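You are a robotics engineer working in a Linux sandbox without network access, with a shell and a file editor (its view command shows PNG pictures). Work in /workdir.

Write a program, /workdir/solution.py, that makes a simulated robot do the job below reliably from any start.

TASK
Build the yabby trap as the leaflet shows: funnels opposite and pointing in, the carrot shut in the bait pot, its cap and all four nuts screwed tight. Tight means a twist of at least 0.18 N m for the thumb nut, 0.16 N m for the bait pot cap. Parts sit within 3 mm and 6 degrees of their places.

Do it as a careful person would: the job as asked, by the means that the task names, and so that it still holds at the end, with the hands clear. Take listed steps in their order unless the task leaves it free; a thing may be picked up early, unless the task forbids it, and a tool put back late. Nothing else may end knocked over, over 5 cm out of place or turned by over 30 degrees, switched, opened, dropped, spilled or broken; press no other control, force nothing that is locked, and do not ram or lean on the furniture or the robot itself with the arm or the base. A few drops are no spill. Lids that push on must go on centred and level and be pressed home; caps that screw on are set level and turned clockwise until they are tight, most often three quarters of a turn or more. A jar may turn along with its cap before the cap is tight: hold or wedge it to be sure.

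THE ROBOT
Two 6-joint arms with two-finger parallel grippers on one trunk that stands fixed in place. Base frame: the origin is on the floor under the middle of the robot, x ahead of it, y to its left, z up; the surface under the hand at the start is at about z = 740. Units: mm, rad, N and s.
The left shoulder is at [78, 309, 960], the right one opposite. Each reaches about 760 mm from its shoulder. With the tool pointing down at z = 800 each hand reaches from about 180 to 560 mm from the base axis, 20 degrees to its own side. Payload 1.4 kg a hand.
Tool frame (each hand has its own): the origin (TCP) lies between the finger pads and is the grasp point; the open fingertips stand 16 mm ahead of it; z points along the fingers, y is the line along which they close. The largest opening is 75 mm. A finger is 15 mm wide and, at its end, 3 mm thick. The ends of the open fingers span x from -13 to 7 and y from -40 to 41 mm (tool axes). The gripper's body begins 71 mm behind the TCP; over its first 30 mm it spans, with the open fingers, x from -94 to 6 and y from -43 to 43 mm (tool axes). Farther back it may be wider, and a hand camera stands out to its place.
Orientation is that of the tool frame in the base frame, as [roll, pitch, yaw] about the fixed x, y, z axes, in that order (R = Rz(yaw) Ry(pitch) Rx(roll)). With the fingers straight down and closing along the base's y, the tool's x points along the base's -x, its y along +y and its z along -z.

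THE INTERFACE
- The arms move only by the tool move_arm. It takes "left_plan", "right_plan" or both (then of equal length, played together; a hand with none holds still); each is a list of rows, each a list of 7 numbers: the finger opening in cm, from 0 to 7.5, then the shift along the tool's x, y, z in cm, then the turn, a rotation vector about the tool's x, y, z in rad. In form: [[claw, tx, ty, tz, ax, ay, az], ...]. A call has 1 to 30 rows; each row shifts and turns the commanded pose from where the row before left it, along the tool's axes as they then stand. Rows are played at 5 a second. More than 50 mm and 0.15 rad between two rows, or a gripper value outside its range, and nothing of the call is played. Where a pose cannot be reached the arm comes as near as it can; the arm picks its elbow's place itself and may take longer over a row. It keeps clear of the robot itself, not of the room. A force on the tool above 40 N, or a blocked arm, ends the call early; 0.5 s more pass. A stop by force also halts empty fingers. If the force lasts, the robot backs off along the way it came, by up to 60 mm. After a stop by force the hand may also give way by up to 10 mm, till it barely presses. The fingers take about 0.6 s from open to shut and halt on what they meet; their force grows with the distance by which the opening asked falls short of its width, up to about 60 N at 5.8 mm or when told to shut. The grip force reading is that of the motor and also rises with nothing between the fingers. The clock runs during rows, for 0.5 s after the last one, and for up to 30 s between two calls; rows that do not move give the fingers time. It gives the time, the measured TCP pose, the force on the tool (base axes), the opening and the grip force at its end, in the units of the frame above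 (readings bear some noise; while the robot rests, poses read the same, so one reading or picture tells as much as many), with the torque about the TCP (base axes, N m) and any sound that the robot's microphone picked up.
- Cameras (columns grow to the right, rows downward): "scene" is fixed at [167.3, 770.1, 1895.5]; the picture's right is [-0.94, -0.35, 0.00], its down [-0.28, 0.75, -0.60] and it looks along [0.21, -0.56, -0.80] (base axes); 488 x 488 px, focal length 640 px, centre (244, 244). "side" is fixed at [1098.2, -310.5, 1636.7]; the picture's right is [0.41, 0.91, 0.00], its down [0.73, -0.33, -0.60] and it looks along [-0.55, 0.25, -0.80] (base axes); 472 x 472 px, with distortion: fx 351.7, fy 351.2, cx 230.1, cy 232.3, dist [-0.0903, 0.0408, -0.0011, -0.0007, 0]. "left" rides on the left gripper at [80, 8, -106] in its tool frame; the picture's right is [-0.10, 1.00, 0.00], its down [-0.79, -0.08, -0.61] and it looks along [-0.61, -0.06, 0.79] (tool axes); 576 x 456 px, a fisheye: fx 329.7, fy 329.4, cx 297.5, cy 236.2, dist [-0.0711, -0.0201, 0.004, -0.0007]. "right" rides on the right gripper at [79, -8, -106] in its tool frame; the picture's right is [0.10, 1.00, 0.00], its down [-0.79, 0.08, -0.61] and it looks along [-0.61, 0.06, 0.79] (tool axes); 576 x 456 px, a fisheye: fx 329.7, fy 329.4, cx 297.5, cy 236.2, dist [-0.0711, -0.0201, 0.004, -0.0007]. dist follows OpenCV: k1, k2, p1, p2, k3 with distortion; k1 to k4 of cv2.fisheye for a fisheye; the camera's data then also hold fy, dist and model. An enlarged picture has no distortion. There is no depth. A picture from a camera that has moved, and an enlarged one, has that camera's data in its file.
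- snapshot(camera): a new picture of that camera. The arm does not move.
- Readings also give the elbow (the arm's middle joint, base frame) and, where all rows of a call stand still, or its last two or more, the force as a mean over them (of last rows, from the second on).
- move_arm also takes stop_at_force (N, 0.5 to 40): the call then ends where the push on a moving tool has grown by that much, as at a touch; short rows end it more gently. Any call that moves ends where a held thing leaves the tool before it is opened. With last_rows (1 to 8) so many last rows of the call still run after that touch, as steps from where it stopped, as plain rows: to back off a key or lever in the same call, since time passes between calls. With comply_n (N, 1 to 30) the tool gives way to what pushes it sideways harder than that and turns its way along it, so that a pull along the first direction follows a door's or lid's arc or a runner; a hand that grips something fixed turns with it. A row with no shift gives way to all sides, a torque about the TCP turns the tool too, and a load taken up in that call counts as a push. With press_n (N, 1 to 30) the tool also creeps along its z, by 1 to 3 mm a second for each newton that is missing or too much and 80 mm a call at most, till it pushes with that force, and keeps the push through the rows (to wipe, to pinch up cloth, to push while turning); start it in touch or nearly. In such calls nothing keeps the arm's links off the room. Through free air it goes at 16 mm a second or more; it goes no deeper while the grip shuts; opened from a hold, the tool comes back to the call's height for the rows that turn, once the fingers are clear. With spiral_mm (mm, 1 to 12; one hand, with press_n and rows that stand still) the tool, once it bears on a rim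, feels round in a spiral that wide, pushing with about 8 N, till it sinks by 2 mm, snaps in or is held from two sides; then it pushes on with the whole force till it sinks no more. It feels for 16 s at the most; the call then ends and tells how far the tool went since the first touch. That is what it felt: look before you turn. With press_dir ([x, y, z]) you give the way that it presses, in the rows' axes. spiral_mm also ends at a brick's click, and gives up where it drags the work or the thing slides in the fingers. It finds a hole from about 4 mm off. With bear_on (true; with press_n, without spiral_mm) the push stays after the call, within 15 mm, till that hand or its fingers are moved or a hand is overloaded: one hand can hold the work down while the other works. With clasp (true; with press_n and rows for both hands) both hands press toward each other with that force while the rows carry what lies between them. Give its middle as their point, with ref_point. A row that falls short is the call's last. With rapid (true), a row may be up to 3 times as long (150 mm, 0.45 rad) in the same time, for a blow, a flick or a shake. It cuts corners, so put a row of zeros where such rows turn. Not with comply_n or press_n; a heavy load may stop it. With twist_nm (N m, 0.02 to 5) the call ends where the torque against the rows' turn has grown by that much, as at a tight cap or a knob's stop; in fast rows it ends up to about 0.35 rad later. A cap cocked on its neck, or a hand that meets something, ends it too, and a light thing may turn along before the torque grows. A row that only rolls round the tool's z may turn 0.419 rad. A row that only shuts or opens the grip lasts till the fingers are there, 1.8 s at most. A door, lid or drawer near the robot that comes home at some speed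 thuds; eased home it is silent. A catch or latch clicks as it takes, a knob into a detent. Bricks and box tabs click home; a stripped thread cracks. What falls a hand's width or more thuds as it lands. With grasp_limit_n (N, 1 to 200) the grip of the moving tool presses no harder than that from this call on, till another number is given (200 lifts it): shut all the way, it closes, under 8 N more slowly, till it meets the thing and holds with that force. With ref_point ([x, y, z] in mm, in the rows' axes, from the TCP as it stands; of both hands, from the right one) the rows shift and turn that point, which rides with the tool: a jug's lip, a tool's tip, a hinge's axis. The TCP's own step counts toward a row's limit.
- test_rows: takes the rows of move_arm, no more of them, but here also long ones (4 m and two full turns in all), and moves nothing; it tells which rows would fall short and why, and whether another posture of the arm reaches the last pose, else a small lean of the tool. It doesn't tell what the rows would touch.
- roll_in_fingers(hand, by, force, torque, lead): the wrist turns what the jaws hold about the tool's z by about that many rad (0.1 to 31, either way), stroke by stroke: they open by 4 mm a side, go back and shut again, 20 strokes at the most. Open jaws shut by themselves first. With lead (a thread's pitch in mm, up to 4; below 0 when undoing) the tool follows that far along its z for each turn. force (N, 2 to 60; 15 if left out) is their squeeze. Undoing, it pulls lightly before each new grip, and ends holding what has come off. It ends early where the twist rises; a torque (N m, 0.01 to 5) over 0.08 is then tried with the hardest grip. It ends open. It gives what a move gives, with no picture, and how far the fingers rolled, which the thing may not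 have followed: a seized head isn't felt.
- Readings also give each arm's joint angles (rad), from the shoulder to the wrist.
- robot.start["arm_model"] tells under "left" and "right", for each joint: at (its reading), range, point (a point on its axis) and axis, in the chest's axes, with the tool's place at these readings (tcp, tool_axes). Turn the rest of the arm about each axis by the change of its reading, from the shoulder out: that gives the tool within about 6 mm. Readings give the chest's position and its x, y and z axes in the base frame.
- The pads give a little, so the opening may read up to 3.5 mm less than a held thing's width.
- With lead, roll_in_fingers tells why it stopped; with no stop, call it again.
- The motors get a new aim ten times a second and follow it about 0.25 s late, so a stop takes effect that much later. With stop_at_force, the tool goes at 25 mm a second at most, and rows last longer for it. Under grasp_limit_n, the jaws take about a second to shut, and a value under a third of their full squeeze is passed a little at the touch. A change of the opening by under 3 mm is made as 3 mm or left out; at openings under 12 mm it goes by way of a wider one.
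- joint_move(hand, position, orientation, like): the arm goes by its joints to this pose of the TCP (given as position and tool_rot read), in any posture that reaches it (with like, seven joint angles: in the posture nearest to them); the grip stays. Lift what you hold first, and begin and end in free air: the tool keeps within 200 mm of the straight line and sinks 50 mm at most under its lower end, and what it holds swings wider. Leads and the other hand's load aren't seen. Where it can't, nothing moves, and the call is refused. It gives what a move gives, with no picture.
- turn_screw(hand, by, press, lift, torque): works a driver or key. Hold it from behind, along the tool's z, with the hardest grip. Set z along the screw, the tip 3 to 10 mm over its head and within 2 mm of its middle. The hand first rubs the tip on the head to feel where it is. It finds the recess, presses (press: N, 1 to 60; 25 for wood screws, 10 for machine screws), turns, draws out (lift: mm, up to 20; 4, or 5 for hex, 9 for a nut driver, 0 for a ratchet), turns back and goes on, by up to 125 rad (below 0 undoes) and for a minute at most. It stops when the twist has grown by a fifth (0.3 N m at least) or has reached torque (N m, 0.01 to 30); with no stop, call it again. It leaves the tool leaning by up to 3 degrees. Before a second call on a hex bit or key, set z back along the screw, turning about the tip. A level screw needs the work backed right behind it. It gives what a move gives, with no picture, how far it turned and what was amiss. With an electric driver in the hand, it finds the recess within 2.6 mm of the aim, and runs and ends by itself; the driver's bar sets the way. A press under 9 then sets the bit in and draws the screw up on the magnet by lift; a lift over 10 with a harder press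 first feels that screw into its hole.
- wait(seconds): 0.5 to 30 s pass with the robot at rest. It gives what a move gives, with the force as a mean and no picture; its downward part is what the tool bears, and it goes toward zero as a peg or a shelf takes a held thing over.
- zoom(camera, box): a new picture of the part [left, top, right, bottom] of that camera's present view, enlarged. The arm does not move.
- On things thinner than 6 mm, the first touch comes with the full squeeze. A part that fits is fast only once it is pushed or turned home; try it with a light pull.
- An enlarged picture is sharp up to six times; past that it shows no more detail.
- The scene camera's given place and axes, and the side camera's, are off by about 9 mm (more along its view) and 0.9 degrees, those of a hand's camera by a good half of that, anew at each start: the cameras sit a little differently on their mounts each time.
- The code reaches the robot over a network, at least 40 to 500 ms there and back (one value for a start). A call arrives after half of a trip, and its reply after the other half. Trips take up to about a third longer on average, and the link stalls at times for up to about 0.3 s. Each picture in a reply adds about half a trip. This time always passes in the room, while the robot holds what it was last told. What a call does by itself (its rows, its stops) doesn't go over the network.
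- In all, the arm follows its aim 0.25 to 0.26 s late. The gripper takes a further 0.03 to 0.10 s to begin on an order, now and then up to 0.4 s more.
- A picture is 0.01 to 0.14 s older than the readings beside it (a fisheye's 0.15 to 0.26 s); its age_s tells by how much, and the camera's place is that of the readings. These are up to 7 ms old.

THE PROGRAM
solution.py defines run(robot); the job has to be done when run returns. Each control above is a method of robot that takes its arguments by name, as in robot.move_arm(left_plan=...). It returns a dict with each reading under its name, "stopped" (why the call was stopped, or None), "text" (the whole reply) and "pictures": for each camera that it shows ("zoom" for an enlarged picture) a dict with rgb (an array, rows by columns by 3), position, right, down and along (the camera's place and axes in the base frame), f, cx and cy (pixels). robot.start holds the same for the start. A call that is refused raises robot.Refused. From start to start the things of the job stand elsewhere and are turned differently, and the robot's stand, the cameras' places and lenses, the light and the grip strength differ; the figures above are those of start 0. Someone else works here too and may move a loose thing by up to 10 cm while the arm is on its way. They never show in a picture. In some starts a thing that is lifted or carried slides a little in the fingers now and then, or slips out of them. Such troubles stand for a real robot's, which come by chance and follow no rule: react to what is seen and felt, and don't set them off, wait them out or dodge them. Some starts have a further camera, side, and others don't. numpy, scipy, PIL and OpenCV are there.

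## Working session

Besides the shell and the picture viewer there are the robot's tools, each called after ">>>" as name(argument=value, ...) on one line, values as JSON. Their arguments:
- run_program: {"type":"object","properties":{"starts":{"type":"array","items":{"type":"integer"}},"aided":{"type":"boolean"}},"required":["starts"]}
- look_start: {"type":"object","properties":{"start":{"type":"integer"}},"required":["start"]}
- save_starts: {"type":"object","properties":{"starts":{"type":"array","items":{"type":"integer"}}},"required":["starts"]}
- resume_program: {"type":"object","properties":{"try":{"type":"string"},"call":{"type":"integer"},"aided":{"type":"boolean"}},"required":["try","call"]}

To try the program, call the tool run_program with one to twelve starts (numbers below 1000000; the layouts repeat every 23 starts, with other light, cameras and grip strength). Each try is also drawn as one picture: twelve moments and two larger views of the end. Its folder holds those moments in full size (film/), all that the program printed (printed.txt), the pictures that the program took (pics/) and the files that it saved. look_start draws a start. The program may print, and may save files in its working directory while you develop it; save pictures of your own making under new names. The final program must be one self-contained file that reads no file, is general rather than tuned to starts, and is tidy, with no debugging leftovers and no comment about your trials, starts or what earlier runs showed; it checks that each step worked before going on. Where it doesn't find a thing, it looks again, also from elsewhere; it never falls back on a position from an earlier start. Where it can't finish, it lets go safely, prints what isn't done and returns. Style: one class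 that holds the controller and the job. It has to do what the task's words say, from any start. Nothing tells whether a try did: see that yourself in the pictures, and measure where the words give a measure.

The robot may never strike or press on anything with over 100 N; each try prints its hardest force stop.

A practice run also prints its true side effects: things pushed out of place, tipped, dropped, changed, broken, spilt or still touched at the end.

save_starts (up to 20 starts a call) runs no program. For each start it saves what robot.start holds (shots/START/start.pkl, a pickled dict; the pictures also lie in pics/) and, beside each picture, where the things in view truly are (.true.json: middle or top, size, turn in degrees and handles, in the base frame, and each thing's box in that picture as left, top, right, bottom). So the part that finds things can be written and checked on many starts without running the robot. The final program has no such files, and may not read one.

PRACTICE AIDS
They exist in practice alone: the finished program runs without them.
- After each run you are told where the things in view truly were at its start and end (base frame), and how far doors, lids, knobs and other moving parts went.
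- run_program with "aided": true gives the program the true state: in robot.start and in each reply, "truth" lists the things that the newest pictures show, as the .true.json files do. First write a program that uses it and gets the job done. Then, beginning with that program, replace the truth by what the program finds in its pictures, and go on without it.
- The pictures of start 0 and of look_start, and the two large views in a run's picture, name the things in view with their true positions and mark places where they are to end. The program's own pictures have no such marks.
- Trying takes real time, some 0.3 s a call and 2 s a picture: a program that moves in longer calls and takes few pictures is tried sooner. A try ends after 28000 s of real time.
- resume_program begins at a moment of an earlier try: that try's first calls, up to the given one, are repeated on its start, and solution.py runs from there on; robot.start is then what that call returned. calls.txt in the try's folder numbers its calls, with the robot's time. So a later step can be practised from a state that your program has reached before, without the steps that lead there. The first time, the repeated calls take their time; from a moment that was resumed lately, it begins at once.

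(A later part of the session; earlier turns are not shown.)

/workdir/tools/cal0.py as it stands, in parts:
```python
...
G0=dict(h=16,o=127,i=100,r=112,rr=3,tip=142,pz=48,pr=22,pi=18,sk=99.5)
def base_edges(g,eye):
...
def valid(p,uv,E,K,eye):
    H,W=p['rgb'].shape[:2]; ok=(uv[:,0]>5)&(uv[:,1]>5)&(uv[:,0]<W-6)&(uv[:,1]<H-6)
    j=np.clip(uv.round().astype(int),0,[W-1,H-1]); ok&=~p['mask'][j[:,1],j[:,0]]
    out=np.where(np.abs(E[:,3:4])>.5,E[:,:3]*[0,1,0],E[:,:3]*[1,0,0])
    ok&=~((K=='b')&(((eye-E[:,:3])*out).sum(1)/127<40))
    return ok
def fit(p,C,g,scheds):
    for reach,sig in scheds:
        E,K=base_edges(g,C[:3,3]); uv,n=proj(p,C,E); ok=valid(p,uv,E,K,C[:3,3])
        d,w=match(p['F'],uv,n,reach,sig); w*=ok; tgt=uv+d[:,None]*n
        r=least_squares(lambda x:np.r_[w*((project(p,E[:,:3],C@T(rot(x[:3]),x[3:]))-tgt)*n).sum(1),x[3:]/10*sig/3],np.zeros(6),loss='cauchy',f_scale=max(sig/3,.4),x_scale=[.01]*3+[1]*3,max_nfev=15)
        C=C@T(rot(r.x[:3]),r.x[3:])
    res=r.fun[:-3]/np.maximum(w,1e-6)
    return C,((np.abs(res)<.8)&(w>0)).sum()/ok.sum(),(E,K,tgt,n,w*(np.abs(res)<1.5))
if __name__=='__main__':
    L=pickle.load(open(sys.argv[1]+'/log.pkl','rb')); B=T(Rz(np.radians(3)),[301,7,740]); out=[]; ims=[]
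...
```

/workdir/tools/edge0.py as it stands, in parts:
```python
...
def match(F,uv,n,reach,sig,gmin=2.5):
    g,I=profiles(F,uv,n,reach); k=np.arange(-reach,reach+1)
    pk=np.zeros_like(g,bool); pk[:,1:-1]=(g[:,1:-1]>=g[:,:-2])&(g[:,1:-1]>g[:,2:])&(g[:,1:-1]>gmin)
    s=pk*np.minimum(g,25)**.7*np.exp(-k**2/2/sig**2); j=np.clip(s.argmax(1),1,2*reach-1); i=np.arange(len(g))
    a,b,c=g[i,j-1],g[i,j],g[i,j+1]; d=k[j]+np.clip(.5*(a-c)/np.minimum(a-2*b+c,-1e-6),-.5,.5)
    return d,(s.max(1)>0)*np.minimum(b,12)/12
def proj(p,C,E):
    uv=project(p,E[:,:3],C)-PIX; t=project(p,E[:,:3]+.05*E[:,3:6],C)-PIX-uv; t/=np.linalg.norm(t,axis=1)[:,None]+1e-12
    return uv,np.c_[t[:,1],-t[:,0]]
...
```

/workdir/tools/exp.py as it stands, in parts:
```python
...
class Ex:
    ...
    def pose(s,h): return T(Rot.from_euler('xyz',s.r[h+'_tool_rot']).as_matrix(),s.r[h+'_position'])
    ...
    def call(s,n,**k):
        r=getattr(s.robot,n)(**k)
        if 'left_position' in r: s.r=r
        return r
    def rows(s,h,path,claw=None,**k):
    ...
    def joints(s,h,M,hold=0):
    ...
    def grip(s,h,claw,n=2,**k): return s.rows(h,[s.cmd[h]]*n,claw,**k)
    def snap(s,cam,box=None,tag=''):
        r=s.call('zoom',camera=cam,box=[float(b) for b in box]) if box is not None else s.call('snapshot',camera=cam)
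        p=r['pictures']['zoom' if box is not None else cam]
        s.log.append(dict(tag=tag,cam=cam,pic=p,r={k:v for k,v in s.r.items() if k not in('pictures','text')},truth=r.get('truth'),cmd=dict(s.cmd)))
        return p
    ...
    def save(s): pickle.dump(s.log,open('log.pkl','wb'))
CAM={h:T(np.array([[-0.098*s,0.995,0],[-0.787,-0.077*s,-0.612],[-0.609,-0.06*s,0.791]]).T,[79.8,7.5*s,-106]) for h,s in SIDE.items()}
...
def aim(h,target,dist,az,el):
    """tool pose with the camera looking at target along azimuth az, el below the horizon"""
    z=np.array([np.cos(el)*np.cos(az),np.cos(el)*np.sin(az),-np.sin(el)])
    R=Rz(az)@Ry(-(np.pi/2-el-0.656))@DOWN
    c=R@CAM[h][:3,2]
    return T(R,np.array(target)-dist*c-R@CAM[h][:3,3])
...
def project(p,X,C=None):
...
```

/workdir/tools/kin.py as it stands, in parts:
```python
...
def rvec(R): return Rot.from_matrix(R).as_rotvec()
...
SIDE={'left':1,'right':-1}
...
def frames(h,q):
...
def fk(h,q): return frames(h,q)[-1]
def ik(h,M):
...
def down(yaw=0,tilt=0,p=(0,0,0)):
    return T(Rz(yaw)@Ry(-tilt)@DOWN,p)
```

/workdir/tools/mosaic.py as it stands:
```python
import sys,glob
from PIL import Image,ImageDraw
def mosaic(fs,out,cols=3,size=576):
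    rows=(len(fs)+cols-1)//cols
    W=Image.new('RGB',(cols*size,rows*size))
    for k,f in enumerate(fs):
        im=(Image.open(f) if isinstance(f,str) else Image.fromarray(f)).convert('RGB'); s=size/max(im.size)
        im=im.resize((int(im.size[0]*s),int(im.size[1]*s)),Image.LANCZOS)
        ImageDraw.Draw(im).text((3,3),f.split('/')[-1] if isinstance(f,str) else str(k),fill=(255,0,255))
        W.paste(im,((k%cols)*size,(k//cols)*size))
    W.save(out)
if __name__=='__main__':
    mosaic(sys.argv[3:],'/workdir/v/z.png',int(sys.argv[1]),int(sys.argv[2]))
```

View /workdir/v/z.png

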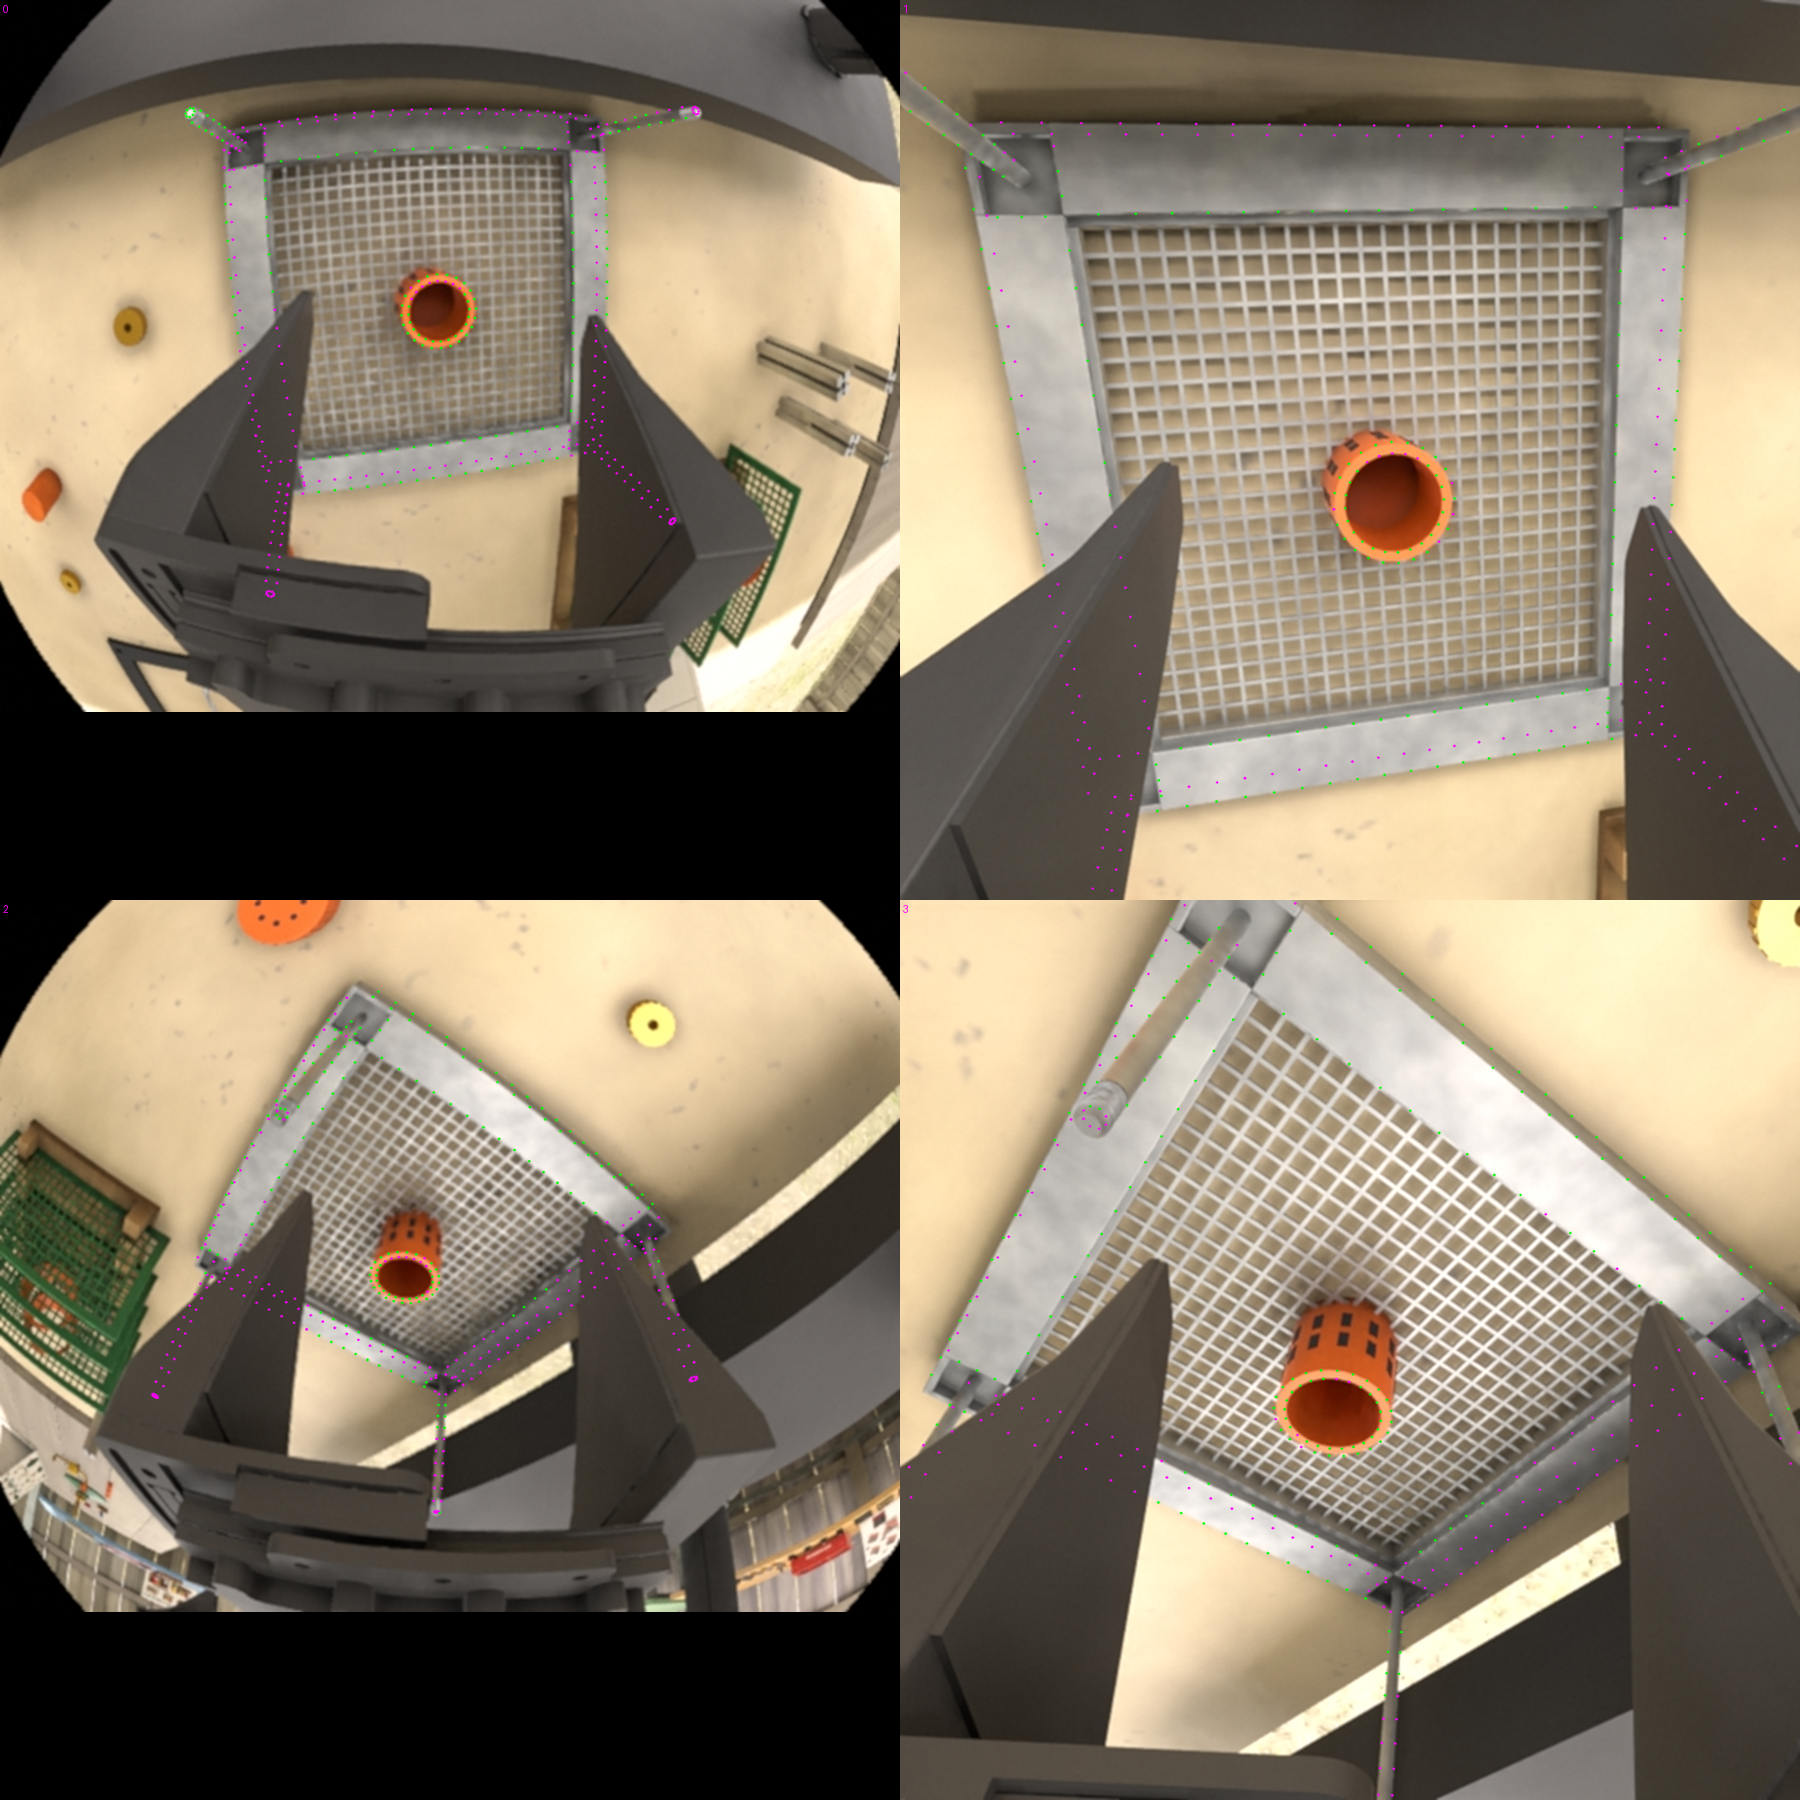

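```bash
cd /workdir; cat > tools/cal1.py <<'E'
from cal0 import *
import cal0
def bundle(views,g,free,edges,valid,rounds=5,sched=(4,1.5),pix=False):
    g=dict(g)
    for it in range(rounds):
        Hs=np.zeros((len(free),len(free))); bs=np.zeros(len(free)); st=[]; allr={}
        for v in views:
            p=v['p']; C=v['C']; E,K=edges(g,C[:3,3]); uv,n=proj(p,C,E); ok=valid(p,uv,E,K,C[:3,3])
            d,w=match(p['F'],uv,n,*sched); w=w*ok/(1+(d/(sched[1]*.5))**2)
            f=lambda C,E:((project(p,E[:,:3],C)-uv)*n).sum(1)
            f0=f(C,E)
            Jc=np.array([(f(C@T(rot(e[:3]),e[3:]),E)-f0)/1e-4 for e in np.eye(6)*1e-4]).T
            Jg=np.array([(f(C,edges({**g,k:g[k]+1e-3},C[:3,3])[0])-f0)/1e-3 for k in free]).T
            A=np.linalg.inv(Jc.T@(w[:,None]*Jc)+np.diag([1,1,1,1e-3,1e-3,1e-3])+v.get('prior',0)); Bm=Jc.T@(w[:,None]*Jg); bc=Jc.T@(w*d)
            Hs+=Jg.T@(w[:,None]*Jg)-Bm.T@A@Bm; bs+=Jg.T@(w*d)-Bm.T@A@bc; st.append((A,Bm,bc))
            for k in set(K): allr.setdefault(k,[]).extend(d[(K==k)&(w>0)])
        dg=np.linalg.solve(Hs+1e-2*np.eye(len(free)),bs)
        for k,x in zip(free,dg): g[k]+=x
        for v,(A,Bm,bc) in zip(views,st):
            x=A@(bc-Bm@dg); v['C']=v['C']@T(rot(x[:3]),x[3:])
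    print({k:round(float(g[k]),2) for k in free}); print({str(k):(round(float(np.median(r)),2),round(float(np.median(np.abs(r))),2)) for k,r in allr.items() if len(r)})
    return g
if __name__=='__main__':
    O=pickle.load(open('../runs/007_start19/fit.pkl','rb'))
    L=pickle.load(open('../runs/007_start19/log.pkl','rb'))
    V=[dict(p=o['l']['pic'],C=o['C'],l=o['l']) for o in O]
    g=dict(G0,tr=2)
    free=['h','i','r','rr','pz','pr','pi','sk','tip']
    g=bundle(V,g,free,base_edges,valid,8,(4,2))
    g=bundle(V,g,free,base_edges,valid,8,(3,1.2))
    bundle([dict(v) for v in V if v['l']['tag']=='calz'],g,free+['tr'],base_edges,valid,12,(3,1.2))
    pickle.dump((V,g),open('../v/cal1.pkl','wb'))
    ims=[]
    for v in [v for v in V if v['l']['tag']=='calz'][:12:2]:
        xs=np.arange(-135,135,.35); X=np.stack(np.meshgrid(xs,xs),-1).reshape(-1,2); uv=project(v['p'],np.c_[X,np.full(len(X),5)],v['C']).reshape(len(xs),len(xs),2).astype(np.float32)
        ims.append(cv2.remap(v['p']['rgb'],uv[...,0],uv[...,1],cv2.INTER_CUBIC))
        for ax in (0,1):
            I=ims[-1].astype(float); I=(I[...,2]-.5*I[...,0]); sel=np.abs(xs)<90; pr=I[sel][:,sel].mean(ax); pr-=pr.mean()
            ps=np.arange(7,12,.01); a=np.array([(pr*np.exp(-2j*np.pi*xs[sel]/p)).sum() for p in ps]); j=np.abs(a).argmax(); print('pitch %.2f phase %.2f'%(ps[j],-np.angle(a[j])/2/np.pi*ps[j]),end=' ')
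        print(v['C'][:3,3])
E
cd tools; time python3 cal1.py
```

```text
{'h': 15.73, 'i': 99.97, 'r': 112.04, 'rr': 2.88, 'pz': 45.77, 'pr': 21.77, 'pi': 17.4, 'sk': 100.2, 'tip': 141.51}
{'b': (-0.01, 0.13), 'sk': (0.01, 0.16), 'tip': (-0.11, 0.48), 'i': (0.01, 0.17), 'po': (-0.04, 0.18), 'rod': (0.01, 0.23), 'o': (-0.01, 0.11), 'pi': (0.09, 0.18)}
{'h': 15.79, 'i': 99.99, 'r': 112.03, 'rr': 2.87, 'pz': 45.87, 'pr': 21.75, 'pi': 17.4, 'sk': 100.2, 'tip': 141.7}
{'b': (-0.01, 0.12), 'sk': (0.01, 0.16), 'tip': (0.04, 0.38), 'i': (0.01, 0.17), 'po': (-0.05, 0.17), 'rod': (0.01, 0.22), 'o': (-0.0, 0.1), 'pi': (0.09, 0.18)}
{'h': 16.14, 'i': 100.15, 'r': 112.04, 'rr': 2.95, 'pz': 46.41, 'pr': 21.6, 'pi': 17.59, 'sk': 100.17, 'tip': 142.47, 'tr': 1.96}
{'b': (-0.01, 0.15), 'sk': (0.01, 0.16), 'tip': (-0.0, 0.11), 'i': (0.04, 0.17), 'po': (0.0, 0.11), 'rod': (0.02, 0.27), 'o': (-0.02, 0.08), 'pi': (0.01, 0.06)}
pitch 8.85 phase -0.12 pitch 8.83 phase 0.02 [-61.48 -51.2  335.32]
pitch 8.84 phase 0.20 pitch 8.83 phase 0.04 [-130.14  -71.09  332.46]
pitch 8.84 phase -0.16 pitch 8.83 phase 0.14 [  14.32 -122.34  349.46]
pitch 8.85 phase 0.15 pitch 8.84 phase -0.43 [-104.43  214.13  281.85]
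pitch 8.85 phase 0.23 pitch 8.84 phase -0.38 [-135.09  196.56  290.35]
pitch 8.84 phase -0.12 pitch 8.83 phase -0.24 [-28.05 114.52 321.18]
real	0m10.711s
user	0m10.482s
sys	0m0.773s
```

```bash
cd /workdir; cat > tools/cal2.py <<'E'
from cal1 import *
import edge0
def edges2(g,eye):
    E,K=base_edges(g,eye); M=[]
    for k in range(-9,10):
        for s in (-1,1):
            y=k*g['mp']+s*g['mw']
            xs=(np.array([-8,-5,-2,1,4,7])+k%3-.5)*g['mp']
            M+= [[x,y,g['mz'],1,0,0] for x in xs]+[[y,x,g['mz'],0,1,0] for x in xs]
    M=np.array(M); return np.vstack([E,M]),np.r_[K,['m']*len(M)]
def valid2(p,uv,E,K,eye):
    ok=valid(p,uv,E,K,eye); m=K=='m'
    top=E[:,:2]+(eye[:2]-E[:,:2])*(42/eye[2]); t=np.linspace(0,1,5)[:,None,None]
    ok&=~(m&(np.linalg.norm(E[:,:2]*t+top*(1-t),axis=2).min(0)<26)); return ok
if __name__=='__main__':
    V,g=pickle.load(open('../v/cal1.pkl','rb'))
    for v in V: v['p']['cx']-=.5; v['p']['cy']-=.5
    g.update(mp=8.84,mw=.9,mz=5,h=16,i=100,r=112,rr=3,tip=142,tr=2,sk=100.15,pz=46.2,pr=21.6,pi=17.6)
    Z=[v for v in V if v['l']['tag']=='calz']
    g=bundle(Z,g,['mp'],base_edges,valid,6,(3,1.5))
    g=bundle(Z,g,['mp','mw','mz','pz'],edges2,valid2,12,(3,1.2))
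    bundle(Z,g,['mp','mw','mz','pz','h','i','r','tip'],edges2,valid2,12,(3,1.2))
    bundle(V,g,['mw'],base_edges,valid,10,(3,1.2))
    for a,b in zip(V,V[1:]):
        if b['l']['tag']=='calz': D=inv(a['C'])@b['C']; print(np.degrees(rvec(D[:3,:3])),D[:3,3])
    pickle.dump((V,g),open('../v/cal2.pkl','wb'))
E
cd tools; time python3 cal2.py
cat > cal3.py <<'E'
from cal2 import *
V,g=pickle.load(open('../v/cal2.pkl','rb'))
for v in V:
    p=v['p']; C=v['C']; E,K=base_edges(g,C[:3,3]); uv,n=proj(p,C,E); ok=valid(p,uv,E,K,C[:3,3]); d,w=match(p['F'],uv,n,3,1.2); w=w*ok/(1+(d/.6)**2)
    f=lambda C:((project(p,E[:,:3],C)-uv)*n).sum(1)
    J=np.array([f(C@T(rot(e[:3]),e[3:]))/1e-4 for e in np.eye(6)*1e-4]).T
    v['S']=np.linalg.inv(J.T@(w[:,None]*J))*1.0
MASS=[(1,[0,0,130],1.5),(2,[-50,0,120],1.0),(3,[0,0,40],.45),(4,[0,0,20],.4),(5,[0,0,70],.75)]
def torque(h,q):
    F=frames(h,q); s=SIDE[h]; ax=[-s*F[0][:3,2],F[1][:3,1],F[2][:3,1],F[3][:3,1],-s*F[4][:3,0],-s*F[5][:3,2]]; t=np.zeros(6)
    for k,c,m in MASS:
        P=F[k][:3,:3]@c+F[k][:3,3]
        for j in range(k+1): t[j]+=np.cross((P-F[j][:3,3])/1000,[0,0,-9.8*m])@ax[j]
    return t
for h in SIDE:
    W=[v for v in V if v['l']['cam']==h and v['l']['tag']=='cal']
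    for v in W:
        r=v['l']['r']; v['q']=ik(h,T(Rot.from_euler('xyz',r[h+'_tool_rot']).as_matrix(),r[h+'_position']))[0]; v['tq']=torque(h,v['q']); v['e']=ik(h,v['l']['cmd'][h])[0]-v['q']
    def err(x,v,dq=0):
        B=T(Rz(np.radians(3)+x[12]),[301+x[13],7+x[14],740]); D=inv(B@v['C'])@fk(h,v['q']+x[:6]+x[15:21]*v['tq']+dq)@CAM[h]@T(rot(x[6:9]),x[9:12]); return np.r_[rvec(D[:3,:3]),D[:3,3]]
    pr=np.r_[[.02]*6,[.01]*3,[3]*3,.005,.3,.3,[.01]*6]; n=len(pr)
    def res(x): return np.r_[x[:n]/pr,x[n:]/.008,np.concatenate([np.linalg.solve(np.linalg.cholesky(v['S']),err(x,v,x[n+6*i:n+6*i+6])) for i,v in enumerate(W)])]
    r=least_squares(res,np.zeros(n+6*len(W)),x_scale=np.r_[pr,[.008]*6*len(W)],max_nfev=8); x=r.x
    print(h,'off',x[:6]*1000,'mount',x[6:9]*1000,x[9:12],'flex',x[15:21]*1000,x[12:15],r.cost)
    f=lambda v:' '.join('%6.1f'%x for x in v)
    for i,v in enumerate(W): print('dq',f(x[n+6*i:n+6*i+6]*1000),'| q',f(v['q']*10),'| tq',f(v['tq'][1:]),'| e',f(v['e']*1000))
E
time python3 cal3.py
```

```text
{'mp': 8.84}
{'rod': (0.03, 0.31), 'po': (0.0, 0.11), 'o': (0.04, 0.09), 'i': (-0.06, 0.17), 'b': (-0.01, 0.14), 'pi': (0.02, 0.06), 'tip': (0.1, 0.16), 'sk': (0.02, 0.18)}
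{'mp': 8.82, 'mw': 1.09, 'mz': 5.98, 'pz': 46.2}
{'rod': (0.05, 0.3), 'po': (0.01, 0.11), 'm': (-0.01, 0.1), 'o': (0.05, 0.09), 'i': (-0.07, 0.22), 'b': (0.03, 0.11), 'pi': (0.02, 0.06), 'tip': (0.11, 0.13), 'sk': (0.02, 0.16)}
{'mp': 8.82, 'mw': 1.09, 'mz': 6.0, 'pz': 46.24, 'h': 15.97, 'i': 100.15, 'r': 112.04, 'tip': 142.24}
{'rod': (0.06, 0.31), 'po': (0.01, 0.11), 'm': (-0.01, 0.1), 'o': (-0.01, 0.08), 'i': (0.05, 0.2), 'b': (-0.01, 0.11), 'pi': (0.02, 0.06), 'tip': (0.1, 0.13), 'sk': (0.01, 0.15)}
{'mw': 1.09}
{'rod': (0.04, 0.28), 'po': (-0.16, 0.19), 'o': (-0.01, 0.1), 'i': (0.02, 0.17), 'b': (0.03, 0.12), 'pi': (0.27, 0.27), 'tip': (0.02, 0.4), 'sk': (0.01, 0.17)}
[-0.08  0.07 -0.04] [-0.68 -0.95  0.12]
[0.05 0.   0.01] [-0.19 -0.02  0.35]
[ 0.05  0.01 -0.  ] [-0.46  0.01  0.32]
[ 0.13 -0.05  0.04] [ 0.02  0.47 -0.24]
[-0.06  0.04  0.01] [-0.55 -0.66  0.24]
[-0.04 -0.13 -0.01] [ 0.54 -0.58  0.37]
[ 0.04  0.   -0.  ] [-0.22 -0.09  0.05]
[0.   0.05 0.04] [-0.43 -0.19  0.56]
[-0.02 -0.04  0.01] [ 0.01 -0.49  0.6 ]
[-0.09 -0.    0.04] [-0.35 -0.66  0.79]
[ 0.05 -0.03 -0.  ] [-0.19 -0.11  0.21]
[ 0.01  0.05 -0.01] [-0.59 -0.31  0.11]
left off [  2.09  -9.94   4.36 -12.91  -0.77  17.95] mount [-0.48  6.12 -3.56] [1.7  3.35 4.08] flex [-0.    1.    1.77  7.82  1.85  0.  ] [-0.01  0.07  0.02] 9.42211222011707
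dq   -2.9    0.9    0.6   -0.7   -0.5   -2.5 | q    8.0    0.2   20.6   11.0   15.5   -2.4 | tq    5.2    5.0   -0.1    0.0   -0.0 | e    2.6   -4.3    5.8   -6.5    1.7    1.0
dq   -0.3   -0.7    0.6   -1.3   -2.7   -0.2 | q    7.5    4.8   14.6   14.1   16.4   -7.3 | tq    8.9    4.9   -0.3   -0.0    0.0 | e   -3.1    3.3   -0.8    3.3    7.6   -6.7
dq    1.3   -2.6    1.0    2.3    1.8   -1.8 | q    7.4   -0.3   20.5   10.9   14.8    1.0 | tq    4.9    5.2    0.0    0.1   -0.0 | e   -0.2   -4.6   -1.3    0.0   -3.9    8.3
dq    2.8   -2.8   -0.9    1.9   -0.7   -0.0 | q    6.6    4.2   14.1   12.5   16.9  -15.1 | tq    8.8    5.3    0.1   -0.1    0.0 | e   -5.7    6.3   -3.8   -0.2    3.4  -12.1
dq   -2.9    2.4    0.5   -0.9    0.2    2.7 | q    9.7    4.3   14.8   13.1   18.7   -4.1 | tq    8.7    5.1   -0.1   -0.2   -0.0 | e    4.5    7.2    4.0    5.1    9.3   10.2
dq    2.6    2.5   -1.2    1.6    0.1    0.3 | q    8.3    1.0   18.7   12.0   15.8   -4.6 | tq    6.0    5.1   -0.0   -0.0    0.0 | e   -4.5   -8.2    6.3   -3.0   -4.4   -4.5
dq    3.7    0.7    0.0   -1.1    4.4    0.3 | q    7.7   -0.6   21.1    9.6   14.9   -5.0 | tq    4.8    5.3    0.2    0.0    0.0 | e   -6.0   -7.5    3.0    1.1   -8.6   -8.8
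dq    1.0   -3.2    2.8   -0.8    2.5   -3.0 | q    7.4    1.3   19.0   10.6   14.5   -1.0 | tq    6.3    5.2    0.1    0.1    0.0 | e   -6.3    3.9   -8.6    9.2   -8.0    5.4
dq   -2.9   -0.3   -0.5    2.0   -1.5   -1.1 | q    7.8    1.8   17.3   12.1   16.7   -5.6 | tq    6.8    5.3    0.0   -0.1   -0.0 | e    6.7    8.8  -11.7    8.0    6.9   -5.0
dq   -1.0    1.4    0.0    1.0    3.3    0.2 | q    7.9   -0.8   21.2   10.3   15.0   -3.6 | tq    4.5    5.2    0.1    0.0    0.0 | e    4.6   -4.2    1.9   -4.7   -5.1    7.8
dq    1.4   -1.4    2.3   -2.9   -0.4    0.4 | q    7.8    2.6   17.4   12.0   15.4   -5.7 | tq    7.3    5.1   -0.1    0.0   -0.0 | e   -1.1   11.4  -16.5    6.0    6.3   -0.9
dq    2.7   -1.1   -3.5    3.1   -0.1   -3.1 | q    6.5   -1.0   21.5    8.6   15.5   -8.2 | tq    4.6    5.5    0.4    0.0    0.0 | e   -5.8   -7.2    1.5    3.4    2.6   -7.7
dq    1.7   -3.1   -0.6    0.6   -3.7    0.5 | q    6.1    2.6   17.2   11.4   16.2  -12.8 | tq    7.4    5.2    0.0   -0.0    0.0 | e   -5.6    9.0  -13.1    6.9    4.6   -8.5
dq   -4.0    2.3    2.2   -3.4   -1.1    1.6 | q    9.1    4.4   15.3   13.9   17.6   -2.4 | tq    8.5    4.9   -0.3   -0.1    0.0 | e    5.3    7.7   -5.4    6.0    7.7   10.3
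dq    1.6   -1.5   -0.6   -0.9   -1.1    2.1 | q    6.3    2.2   18.0   12.1   15.7   -8.8 | tq    6.9    5.0   -0.1   -0.0    0.0 | e   -2.0  -14.7   11.8   -7.5   -8.1   -2.6
dq   -1.9   -1.4   -1.4    0.6    1.8   -0.7 | q    7.2    2.3   18.4    8.9   16.9  -14.7 | tq    7.3    5.4    0.3   -0.1   -0.0 | e    2.1    4.9    5.1   -5.6    6.6  -12.1
dq   -3.0    0.7   -0.4    1.1    0.2   -1.1 | q    7.7    2.3   17.0   12.2   16.3   -7.0 | tq    7.2    5.2   -0.0   -0.0    0.0 | e    1.0   -9.3   -6.7    1.9   -9.2    4.6
dq   -2.8    5.0   -1.5    1.4   -0.3    4.1 | q   10.0    5.2   14.3   13.5   19.5   -6.2 | tq    9.3    4.9   -0.3   -0.2    0.0 | e    0.6   14.2  -12.9    9.3    6.4    3.5
dq    2.5    0.3    0.0    1.1   -0.6   -0.2 | q    8.0    1.5   17.9   12.6   16.3   -4.4 | tq    6.4    5.1   -0.1   -0.0   -0.0 | e   -6.4  -10.3    9.3   -8.3   -8.3    5.2
dq   -2.9    4.9   -0.6   -0.4   -1.4    3.2 | q   10.0    4.5   14.4   14.2   17.8   -3.0 | tq    8.7    4.9   -0.3   -0.1   -0.0 | e    3.1   13.0   -9.5    3.6    6.4    5.5
dq    1.0   -0.1    1.6   -2.6    1.8   -1.2 | q    7.9    4.1   14.9   14.1   14.3    1.7 | tq    8.4    4.9   -0.3    0.1   -0.0 | e   -4.9  -14.7    6.7   -2.1   -5.8    5.6
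dq    2.6   -4.6    0.3   -3.4   -2.2    2.4 | q    5.2    4.7   14.4   14.2   14.5  -15.8 | tq    8.8    4.9   -0.3    0.1    0.0 | e   -4.3   11.1   -6.1   -3.3    5.4   -9.2
right off [-10.33  10.68   0.6    6.19   3.54  -4.96] mount [-0.29  9.62  0.92] [2.57 4.17 6.38] flex [-0.   -0.1   1.51  4.92 -0.26 -0.  ] [-0.01 -0.15  0.01] 18.821702676859864
dq    0.6   -0.7   -3.6   -0.2   -0.7    4.1 | q    6.7    5.3   13.5   14.0   11.8    6.9 | tq    9.4    5.0   -0.2    0.2   -0.0 | e   -1.7   17.7  -18.1   10.8   -6.7   -0.3
dq    1.6   -1.8   -1.5    1.5   -3.1   -1.9 | q    6.2    2.8   17.0   11.0   14.9  -15.6 | tq    7.7    5.2    0.1    0.0   -0.0 | e   -1.7  -11.2    3.7   -1.6    5.1   -5.1
dq    1.3    0.5    1.1   -1.7    2.9    5.6 | q    9.1    4.2   14.6   14.2   13.3    3.9 | tq    8.5    5.0   -0.3    0.1    0.0 | e    4.9    2.1    2.8   -3.6   -3.4    9.0
dq    1.5   -1.1    2.5   -1.2   -2.1   -1.6 | q    7.6    3.4   16.1   11.7   17.7   -9.4 | tq    8.1    5.2    0.0   -0.1    0.0 | e   -3.5  -13.6    9.1   -7.4    7.8   -3.4
dq   -0.8    2.7    3.6   -0.4    1.9    1.7 | q   10.1    3.3   15.6   12.7   19.3  -10.1 | tq    8.0    5.2   -0.0   -0.2   -0.0 | e    2.6  -13.0   -9.2   10.5    4.8   -2.5
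dq    2.1   -0.2   -1.0    1.4   -0.9   -5.3 | q    7.3    0.9   19.2   10.0   17.3   -8.7 | tq    6.1    5.4    0.2   -0.1    0.0 | e   -4.1  -10.7    2.1    0.1   -4.5    4.3
dq   -2.8    0.9   -1.6   -0.5    0.8    2.0 | q    7.8    4.8   15.2   13.1   14.1    5.0 | tq    8.9    4.9   -0.3    0.1    0.0 | e    2.4   16.3  -13.5    7.8   -7.9    5.8
dq    1.8    0.1    0.1   -0.7   -0.5   -2.7 | q    7.7    1.3   19.7    8.9   16.4  -13.5 | tq    6.4    5.3    0.2   -0.0   -0.0 | e   -1.7  -10.8    4.7   -8.3    6.2   -2.9
dq   -3.6    1.2    4.5   -3.2    3.0    1.4 | q   10.3    4.1   16.4   11.7   19.6   -9.8 | tq    8.4    5.0   -0.1   -0.2   -0.0 | e    2.7   13.1  -12.1    4.6    9.5    5.6
dq    2.8   -0.9    1.2   -0.1   -0.6   -3.9 | q    7.2    1.6   18.5    9.9   16.0   -6.7 | tq    6.8    5.4    0.2   -0.0   -0.0 | e   -3.4  -12.4   10.0   -7.4   -2.6    7.4
dq    2.9   -1.1   -4.1    2.4   -1.5   -1.6 | q    5.6    3.0   17.2    9.8   15.2  -13.7 | tq    8.0    5.4    0.2    0.0    0.0 | e   -2.1   11.7   -9.9    1.2   -2.3   -2.8
dq   -1.2    1.8   -6.4    2.0    1.9    3.1 | q    7.3    7.9   10.9   14.4   11.8    5.5 | tq   11.1    4.9   -0.3    0.2   -0.0 | e    3.6    7.8   -1.9    4.2   -7.7    1.8
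dq   -4.7    3.5    2.6   -2.1   -3.0    2.6 | q    9.8    3.3   17.1   12.8   17.3    6.5 | tq    7.6    4.8   -0.3   -0.1   -0.0 | e    7.1  -12.6   11.5   -9.8    4.3    6.9
dq    3.4   -0.4    0.9   -1.4   -0.1    4.6 | q    8.4    3.6   15.0   14.0   17.4   -8.7 | tq    8.1    5.0   -0.2   -0.1   -0.0 | e   -0.8    4.5   -1.7    0.2    1.1   -1.5
dq    3.6   -6.7   -5.1    6.1    4.4    3.6 | q    6.1    5.3   12.5   13.7   15.7  -15.7 | tq    9.6    5.2   -0.0    0.0    0.0 | e   -2.3    5.0    0.1    1.2   -5.2    1.0
dq   -5.0    2.3    3.7   -1.8   -2.5   -5.2 | q    9.3    0.6   20.2    9.3   17.4    0.9 | tq    5.8    5.3    0.2   -0.1    0.0 | e    6.1  -10.0    7.6   -7.2    9.5    4.1
dq    1.6   -3.9    1.8   -3.6    0.6    2.9 | q    7.0    4.5   15.1   14.2   15.5  -10.8 | tq    8.5    4.8   -0.4    0.0   -0.0 | e   -2.3   11.8   -7.2    4.7   -3.7   -4.2
dq   -3.2    1.0    0.9    0.4   -0.8   -3.4 | q    8.4    1.3   18.4   11.0   18.1   -8.0 | tq    6.4    5.3    0.1   -0.1   -0.0 | e    6.5   -6.5    2.2   -4.3    7.8    2.2
dq   -0.3    3.3    2.0    1.1    3.9    2.1 | q   10.1    4.4   14.1   12.2   19.4  -11.9 | tq    9.0    5.3    0.1   -0.2   -0.0 | e    5.1   17.1  -22.6   12.7   11.0   -1.3
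dq    3.1   -1.1   -3.1    1.9   -0.1   -2.2 | q    5.4    0.8   19.8   10.3   14.7   -9.0 | tq    5.9    5.2    0.1    0.1    0.0 | e   -5.0   -7.0    2.8   -6.6   -4.7    1.4
dq   -1.2    0.4   -1.5    1.1   -1.2    0.3 | q    7.9    4.0   14.7   13.2   15.8   -4.4 | tq    8.5    5.1   -0.1   -0.0   -0.0 | e    2.8    5.8   -6.1    5.5    1.9    7.3
dq   -5.0    2.0    3.1   -0.1   -1.5   -6.9 | q    9.8   -0.8   21.5    9.0   17.7    0.0 | tq    4.7    5.4    0.3   -0.1    0.0 | e    5.7  -13.2    4.4    1.3    5.6    6.0
real	0m6.056s
user	0m5.632s
sys	0m0.608s

real	0m5.834s
user	0m7.081s
sys	0m0.114s
```

```bash
cd /workdir; cat > solution.py <<'E'
import sys; sys.path.insert(0,'/workdir/tools')
from exp import *
def run(robot):
    e=Ex(robot); rad=np.radians; rng=np.random.default_rng(1); t0=time.time()
    def sync(h,M):
        e.call('joint_move',hand=h,position=list(M[:3,3]),orientation=list(Rot.from_matrix(M[:3,:3]).as_euler('xyz'))); e.cmd[h]=M
    data=[]
    h='right'
    sync(h,down(0.3,0.35,[450,-200,970]))
    q0=ik(h,e.cmd[h])[0]
    def play(qs,q,tag):
        e.rows(h,[fk(h,x) for x in qs]); data.append(dict(tag=tag,qc=q.copy(),q=e.q(h),qp=ik(h,e.pose(h))[0],F=e.r[h+'_force'],T=e.r[h+'_ft_torque'],t=e.r['time']))
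    b=np.array([.02,-.04,.03,.03,.03,.03])
    for k in range(7):
        q=q0+rng.uniform(-1,1,6)*.004; play([q+b*s for s in (1,1,.5,0,0)],q,'fast')
    for k in range(7):
        q=q0+rng.uniform(-1,1,6)*.004; play([q+b*s for s in (1,1,.7,.45,.25,.1,0,0)],q,'slow')
    for k in range(7):
        q=q0+rng.uniform(-1,1,6)*.004; play([q+b*s for s in (1,-.85,.7,-.6,.5,-.4,.3,-.2,.1,0)],q,'dith')
    b=np.array([.02,-.04,-.03,.03,.03,.03])
    for k in range(7):
        q=q0+rng.uniform(-1,1,6)*.004; play([q+b*s for s in (1,1,.5,0,0)],q,'fas2')
    pickle.dump(data,open('fric.pkl','wb')); print('t',time.time()-t0)
    sync('left',down(-0.6,0,[330,80,930]))
    for h in SIDE:
        for c in (7.5,5,2.5,0):
            if c!=7.5: e.grip(h,c,4)
            e.snap(h,tag='fing')
            if c in (7.5,0): e.snap(h,[185,130,425,370],tag='fingz')
        e.grip(h,7.5,4)
    for az,el in ((70,15),(35,30)):
        e.joints('right',aim('right',[340,70,990],290,rad(az),rad(el)),hold=2); e.snap('right',tag='other'); e.snap('right',[150,70,450,370],tag='other')
    print('t',time.time()-t0)
    e.save()
E
```

```text
(no output)
```

>>> run_program(starts=[1,2,5])

```text
start 1: the program ran to its end; ended at 80 s after 56 calls; force stops 0; side effects: none; picture: runs/008_start1/film.png
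truly, at the start (base frame, mm): yabby trap base middle [571.0, 102.0, 811.0], turned -82.0 degrees; corner post middle [348.0, 592.0, 796.0], turned -88.0 degrees; mesh wall middle [502.0, 292.0, 800.0], turned 3.0 degrees; corner post middle [309.0, 486.0, 796.0], turned -111.0 degrees; mesh wall middle [500.0, 346.0, 800.0], turned 3.0 degrees; corner post middle [482.0, 614.0, 796.0], turned -59.0 degrees; funnel wall middle [496.0, 409.0, 800.0], turned 3.0 degrees; corner post middle [510.0, 537.0, 796.0], turned -80.0 degrees; funnel wall middle [494.0, 463.0, 800.0], turned 3.0 degrees; carrot chunk middle [639.0, -403.0, 764.0], turned -81.0 degrees; top rim middle [585.0, -207.0, 764.0], turned -81.0 degrees; thumb nut middle [310.0, -175.0, 746.0], turned -104.0 degrees; thumb nut middle [558.0, -501.0, 746.0], turned 53.0 degrees; thumb nut middle [329.0, -18.0, 746.0], turned 48.0 degrees; thumb nut middle [318.0, 119.0, 746.0], turned 136.0 degrees; bait pot cap middle [382.0, -145.0, 752.0], turned -89.0 degrees
truly, at the end (base frame, mm): yabby trap base middle [571.0, 102.0, 811.0], turned -82.0 degrees; corner post middle [348.0, 592.0, 796.0], turned -88.0 degrees; mesh wall middle [502.0, 292.0, 800.0], turned 3.0 degrees; corner post middle [309.0, 486.0, 796.0], turned -111.0 degrees; mesh wall middle [500.0, 346.0, 800.0], turned 3.0 degrees; corner post middle [482.0, 614.0, 796.0], turned -59.0 degrees; funnel wall middle [496.0, 409.0, 800.0], turned 3.0 degrees; corner post middle [510.0, 537.0, 796.0], turned -80.0 degrees; funnel wall middle [494.0, 463.0, 800.0], turned 3.0 degrees; carrot chunk middle [639.0, -403.0, 764.0], turned -81.0 degrees; top rim middle [585.0, -207.0, 764.0], turned -81.0 degrees; thumb nut middle [310.0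, -175.0, 746.0], turned -104.0 degrees; thumb nut middle [558.0, -501.0, 746.0], turned 53.0 degrees; thumb nut middle [329.0, -18.0, 746.0], turned 48.0 degrees; thumb nut middle [318.0, 119.0, 746.0], turned 136.0 degrees; bait pot cap middle [382.0, -145.0, 752.0], turned -89.0 degrees
t 20.96846866607666
t 44.792880058288574

start 2: the program ran to its end; ended at 77 s after 56 calls; force stops 0; side effects: none; picture: runs/008_start2/film.png
truly, at the start (base frame, mm): yabby trap base middle [610.0, 52.0, 811.0], turned -97.0 degrees; corner post middle [351.0, 443.0, 796.0], turned -120.0 degrees; mesh wall middle [556.0, 237.0, 800.0], turned 4.0 degrees; corner post middle [391.0, 382.0, 796.0], turned -98.0 degrees; mesh wall middle [552.0, 291.0, 800.0], turned 4.0 degrees; corner post middle [443.0, 519.0, 796.0], turned -52.0 degrees; funnel wall middle [548.0, 354.0, 800.0], turned 4.0 degrees; corner post middle [661.0, 483.0, 796.0], turned -82.0 degrees; funnel wall middle [544.0, 407.0, 800.0], turned 4.0 degrees; carrot chunk middle [493.0, -367.0, 764.0], turned 157.0 degrees; top rim middle [740.0, -278.0, 764.0], turned -17.0 degrees; thumb nut middle [504.0, -247.0, 746.0], turned 36.0 degrees; thumb nut middle [368.0, -115.0, 746.0], turned 107.0 degrees; thumb nut middle [248.0, -197.0, 746.0], turned 43.0 degrees; thumb nut middle [517.0, -525.0, 746.0], turned 108.0 degrees; bait pot cap middle [365.0, -267.0, 752.0], turned -46.0 degrees
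truly, at the end (base frame, mm): yabby trap base middle [610.0, 52.0, 811.0], turned -97.0 degrees; corner post middle [351.0, 443.0, 796.0], turned -120.0 degrees; mesh wall middle [556.0, 237.0, 800.0], turned 4.0 degrees; corner post middle [391.0, 382.0, 796.0], turned -98.0 degrees; mesh wall middle [552.0, 291.0, 800.0], turned 4.0 degrees; corner post middle [443.0, 519.0, 796.0], turned -52.0 degrees; funnel wall middle [548.0, 354.0, 800.0], turned 4.0 degrees; corner post middle [661.0, 483.0, 796.0], turned -82.0 degrees; funnel wall middle [544.0, 407.0, 800.0], turned 4.0 degrees; carrot chunk middle [493.0, -367.0, 764.0], turned 157.0 degrees; top rim middle [740.0, -278.0, 764.0], turned -17.0 degrees; thumb nut middle [504.0, -247.0, 746.0], turned 36.0 degrees; thumb nut middle [368.0, -115.0, 746.0], turned 107.0 degrees; thumb nut middle [248.0, -197.0, 746.0], turned 43.0 degrees; thumb nut middle [517.0, -525.0, 746.0], turned 108.0 degrees; bait pot cap middle [365.0, -267.0, 752.0], turned -46.0 degrees
t 21.030133485794067
t 44.145209074020386

start 5: the program ran to its end; ended at 84 s after 56 calls; force stops 0; side effects: none; picture: runs/008_start5/film.png
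truly, at the start (base frame, mm): yabby trap base middle [602.0, 49.0, 811.0], turned -96.0 degrees; corner post middle [605.0, 546.0, 796.0], turned -99.0 degrees; mesh wall middle [485.0, 238.0, 800.0], turned 1.0 degrees; corner post middle [452.0, 489.0, 796.0], turned -122.0 degrees; mesh wall middle [484.0, 292.0, 800.0], turned 1.0 degrees; corner post middle [675.0, 458.0, 796.0], turned -99.0 degrees; funnel wall middle [482.0, 355.0, 800.0], turned 1.0 degrees; corner post middle [665.0, 374.0, 796.0], turned -88.0 degrees; funnel wall middle [481.0, 409.0, 800.0], turned 1.0 degrees; carrot chunk middle [407.0, -459.0, 764.0], turned -143.0 degrees; top rim middle [632.0, -261.0, 764.0], turned -99.0 degrees; thumb nut middle [354.0, -55.0, 746.0], turned -68.0 degrees; thumb nut middle [275.0, -283.0, 746.0], turned 133.0 degrees; thumb nut middle [328.0, -266.0, 746.0], turned -25.0 degrees; thumb nut middle [420.0, -136.0, 746.0], turned 14.0 degrees; bait pot cap middle [550.0, -496.0, 752.0], turned 33.0 degrees
truly, at the end (base frame, mm): yabby trap base middle [602.0, 49.0, 811.0], turned -96.0 degrees; corner post middle [605.0, 546.0, 796.0], turned -99.0 degrees; mesh wall middle [485.0, 238.0, 800.0], turned 1.0 degrees; corner post middle [452.0, 489.0, 796.0], turned -122.0 degrees; mesh wall middle [484.0, 292.0, 800.0], turned 1.0 degrees; corner post middle [675.0, 458.0, 796.0], turned -99.0 degrees; funnel wall middle [482.0, 355.0, 800.0], turned 1.0 degrees; corner post middle [665.0, 374.0, 796.0], turned -88.0 degrees; funnel wall middle [481.0, 409.0, 800.0], turned 1.0 degrees; carrot chunk middle [407.0, -459.0, 764.0], turned -143.0 degrees; top rim middle [632.0, -261.0, 764.0], turned -99.0 degrees; thumb nut middle [354.0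, -55.0, 746.0], turned -68.0 degrees; thumb nut middle [275.0, -283.0, 746.0], turned 133.0 degrees; thumb nut middle [328.0, -266.0, 746.0], turned -25.0 degrees; thumb nut middle [420.0, -136.0, 746.0], turned 14.0 degrees; bait pot cap middle [550.0, -496.0, 752.0], turned 33.0 degrees
t 22.00336527824402
t 47.70952558517456
```

```bash
cd /workdir; ls runs; for r in runs/008* runs/009* runs/010*; do cat $r/printed.txt; python3 -c "
import pickle,numpy as np
d=pickle.load(open('$r/fric.pkl','rb'))
f=lambda v:' '.join('%6.1f'%x for x in v)
for t in ('fast','slow','dith','fas2'):
  E=np.array([(a['qc']-a['qp'])*1000 for a in d if a['tag']==t])[1:]; print(t,'mean',f(E.mean(0)),'sd',f(E.std(0)))
"; done
```

```text
003_start9
004_start0
005_start19
006_start0
007_start19
008_start1
008_start2
008_start5
t 20.96846866607666
t 44.792880058288574
fast mean   -5.5   11.3   -6.8   -3.4   -6.5   -5.6 sd    2.3    1.3    2.0    2.2    2.9    1.9
slow mean   -6.3   11.0   -8.1   -4.5   -8.5   -6.7 sd    0.5    2.5    4.5    3.8    1.2    2.3
dith mean   -1.2   -1.4    0.3   -2.7    0.1    0.6 sd    1.5    2.4    3.9    3.0    1.7    1.6
fas2 mean   -5.8   13.3    3.5   -2.1   -4.4   -4.4 sd    1.6    1.7    1.3    1.2    1.5    2.3
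t 21.030133485794067
t 44.145209074020386
fast mean   -4.6    9.6   -5.6   -5.5   -6.8   -6.7 sd    1.4    2.3    2.9    2.7    2.2    2.9
slow mean   -5.1   10.1   -8.8   -6.5   -6.4   -7.8 sd    1.0    2.4    2.8    3.2    2.2    1.5
dith mean   -1.3   -2.9   -1.1    0.5    0.1    2.1 sd    0.8    1.5    2.3    2.6    1.4    0.8
fas2 mean   -4.6   11.2    1.5   -1.8   -1.9   -4.9 sd    0.8    3.1    4.3    3.7    1.0    1.4
t 22.00336527824402
t 47.70952558517456
fast mean   -4.9    9.6   -6.8   -8.0   -6.5   -5.6 sd    1.3    2.8    3.7    3.8    1.8    2.3
slow mean   -5.0    7.1   -5.6   -8.9   -7.2   -4.6 sd    1.1    2.5    2.5    2.5    1.8    1.8
dith mean   -2.1   -3.9   -0.4   -1.4    0.5    1.0 sd    1.7    1.8    3.5    2.4    1.9    1.5
fas2 mean   -5.6   12.1    3.4   -3.9   -4.7   -4.3 sd    3.3    3.6    4.6    2.4    2.8    1.7cat: 'runs/009*/printed.txt': No such file or directory
Traceback (most recent call last):
  File "<string>", line 3, in <module>
    d=pickle.load(open('runs/009*/fric.pkl','rb'))
                  ~~~~^^^^^^^^^^^^^^^^^^^^^^^^^^^
FileNotFoundError: [Errno 2] No such file or directory: 'runs/009*/fric.pkl'
cat: 'runs/010*/printed.txt': No such file or directory
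Traceback (most recent call last):
  File "<string>", line 3, in <module>
    d=pickle.load(open('runs/010*/fric.pkl','rb'))
                  ~~~~^^^^^^^^^^^^^^^^^^^^^^^^^^^
FileNotFoundError: [Errno 2] No such file or directory: 'runs/010*/fric.pkl'
```

```bash
cd /workdir; python3 tools/mosaic.py 4 480 $(ls runs/008_start1/pics/*.png | grep -v 000_ | sed -n '1,2p;5,6p;11,16p') $(ls runs/008_start5/pics/*.png | grep -v 000_ | sed -n '14p;16p')
```

```text
(no output)
```

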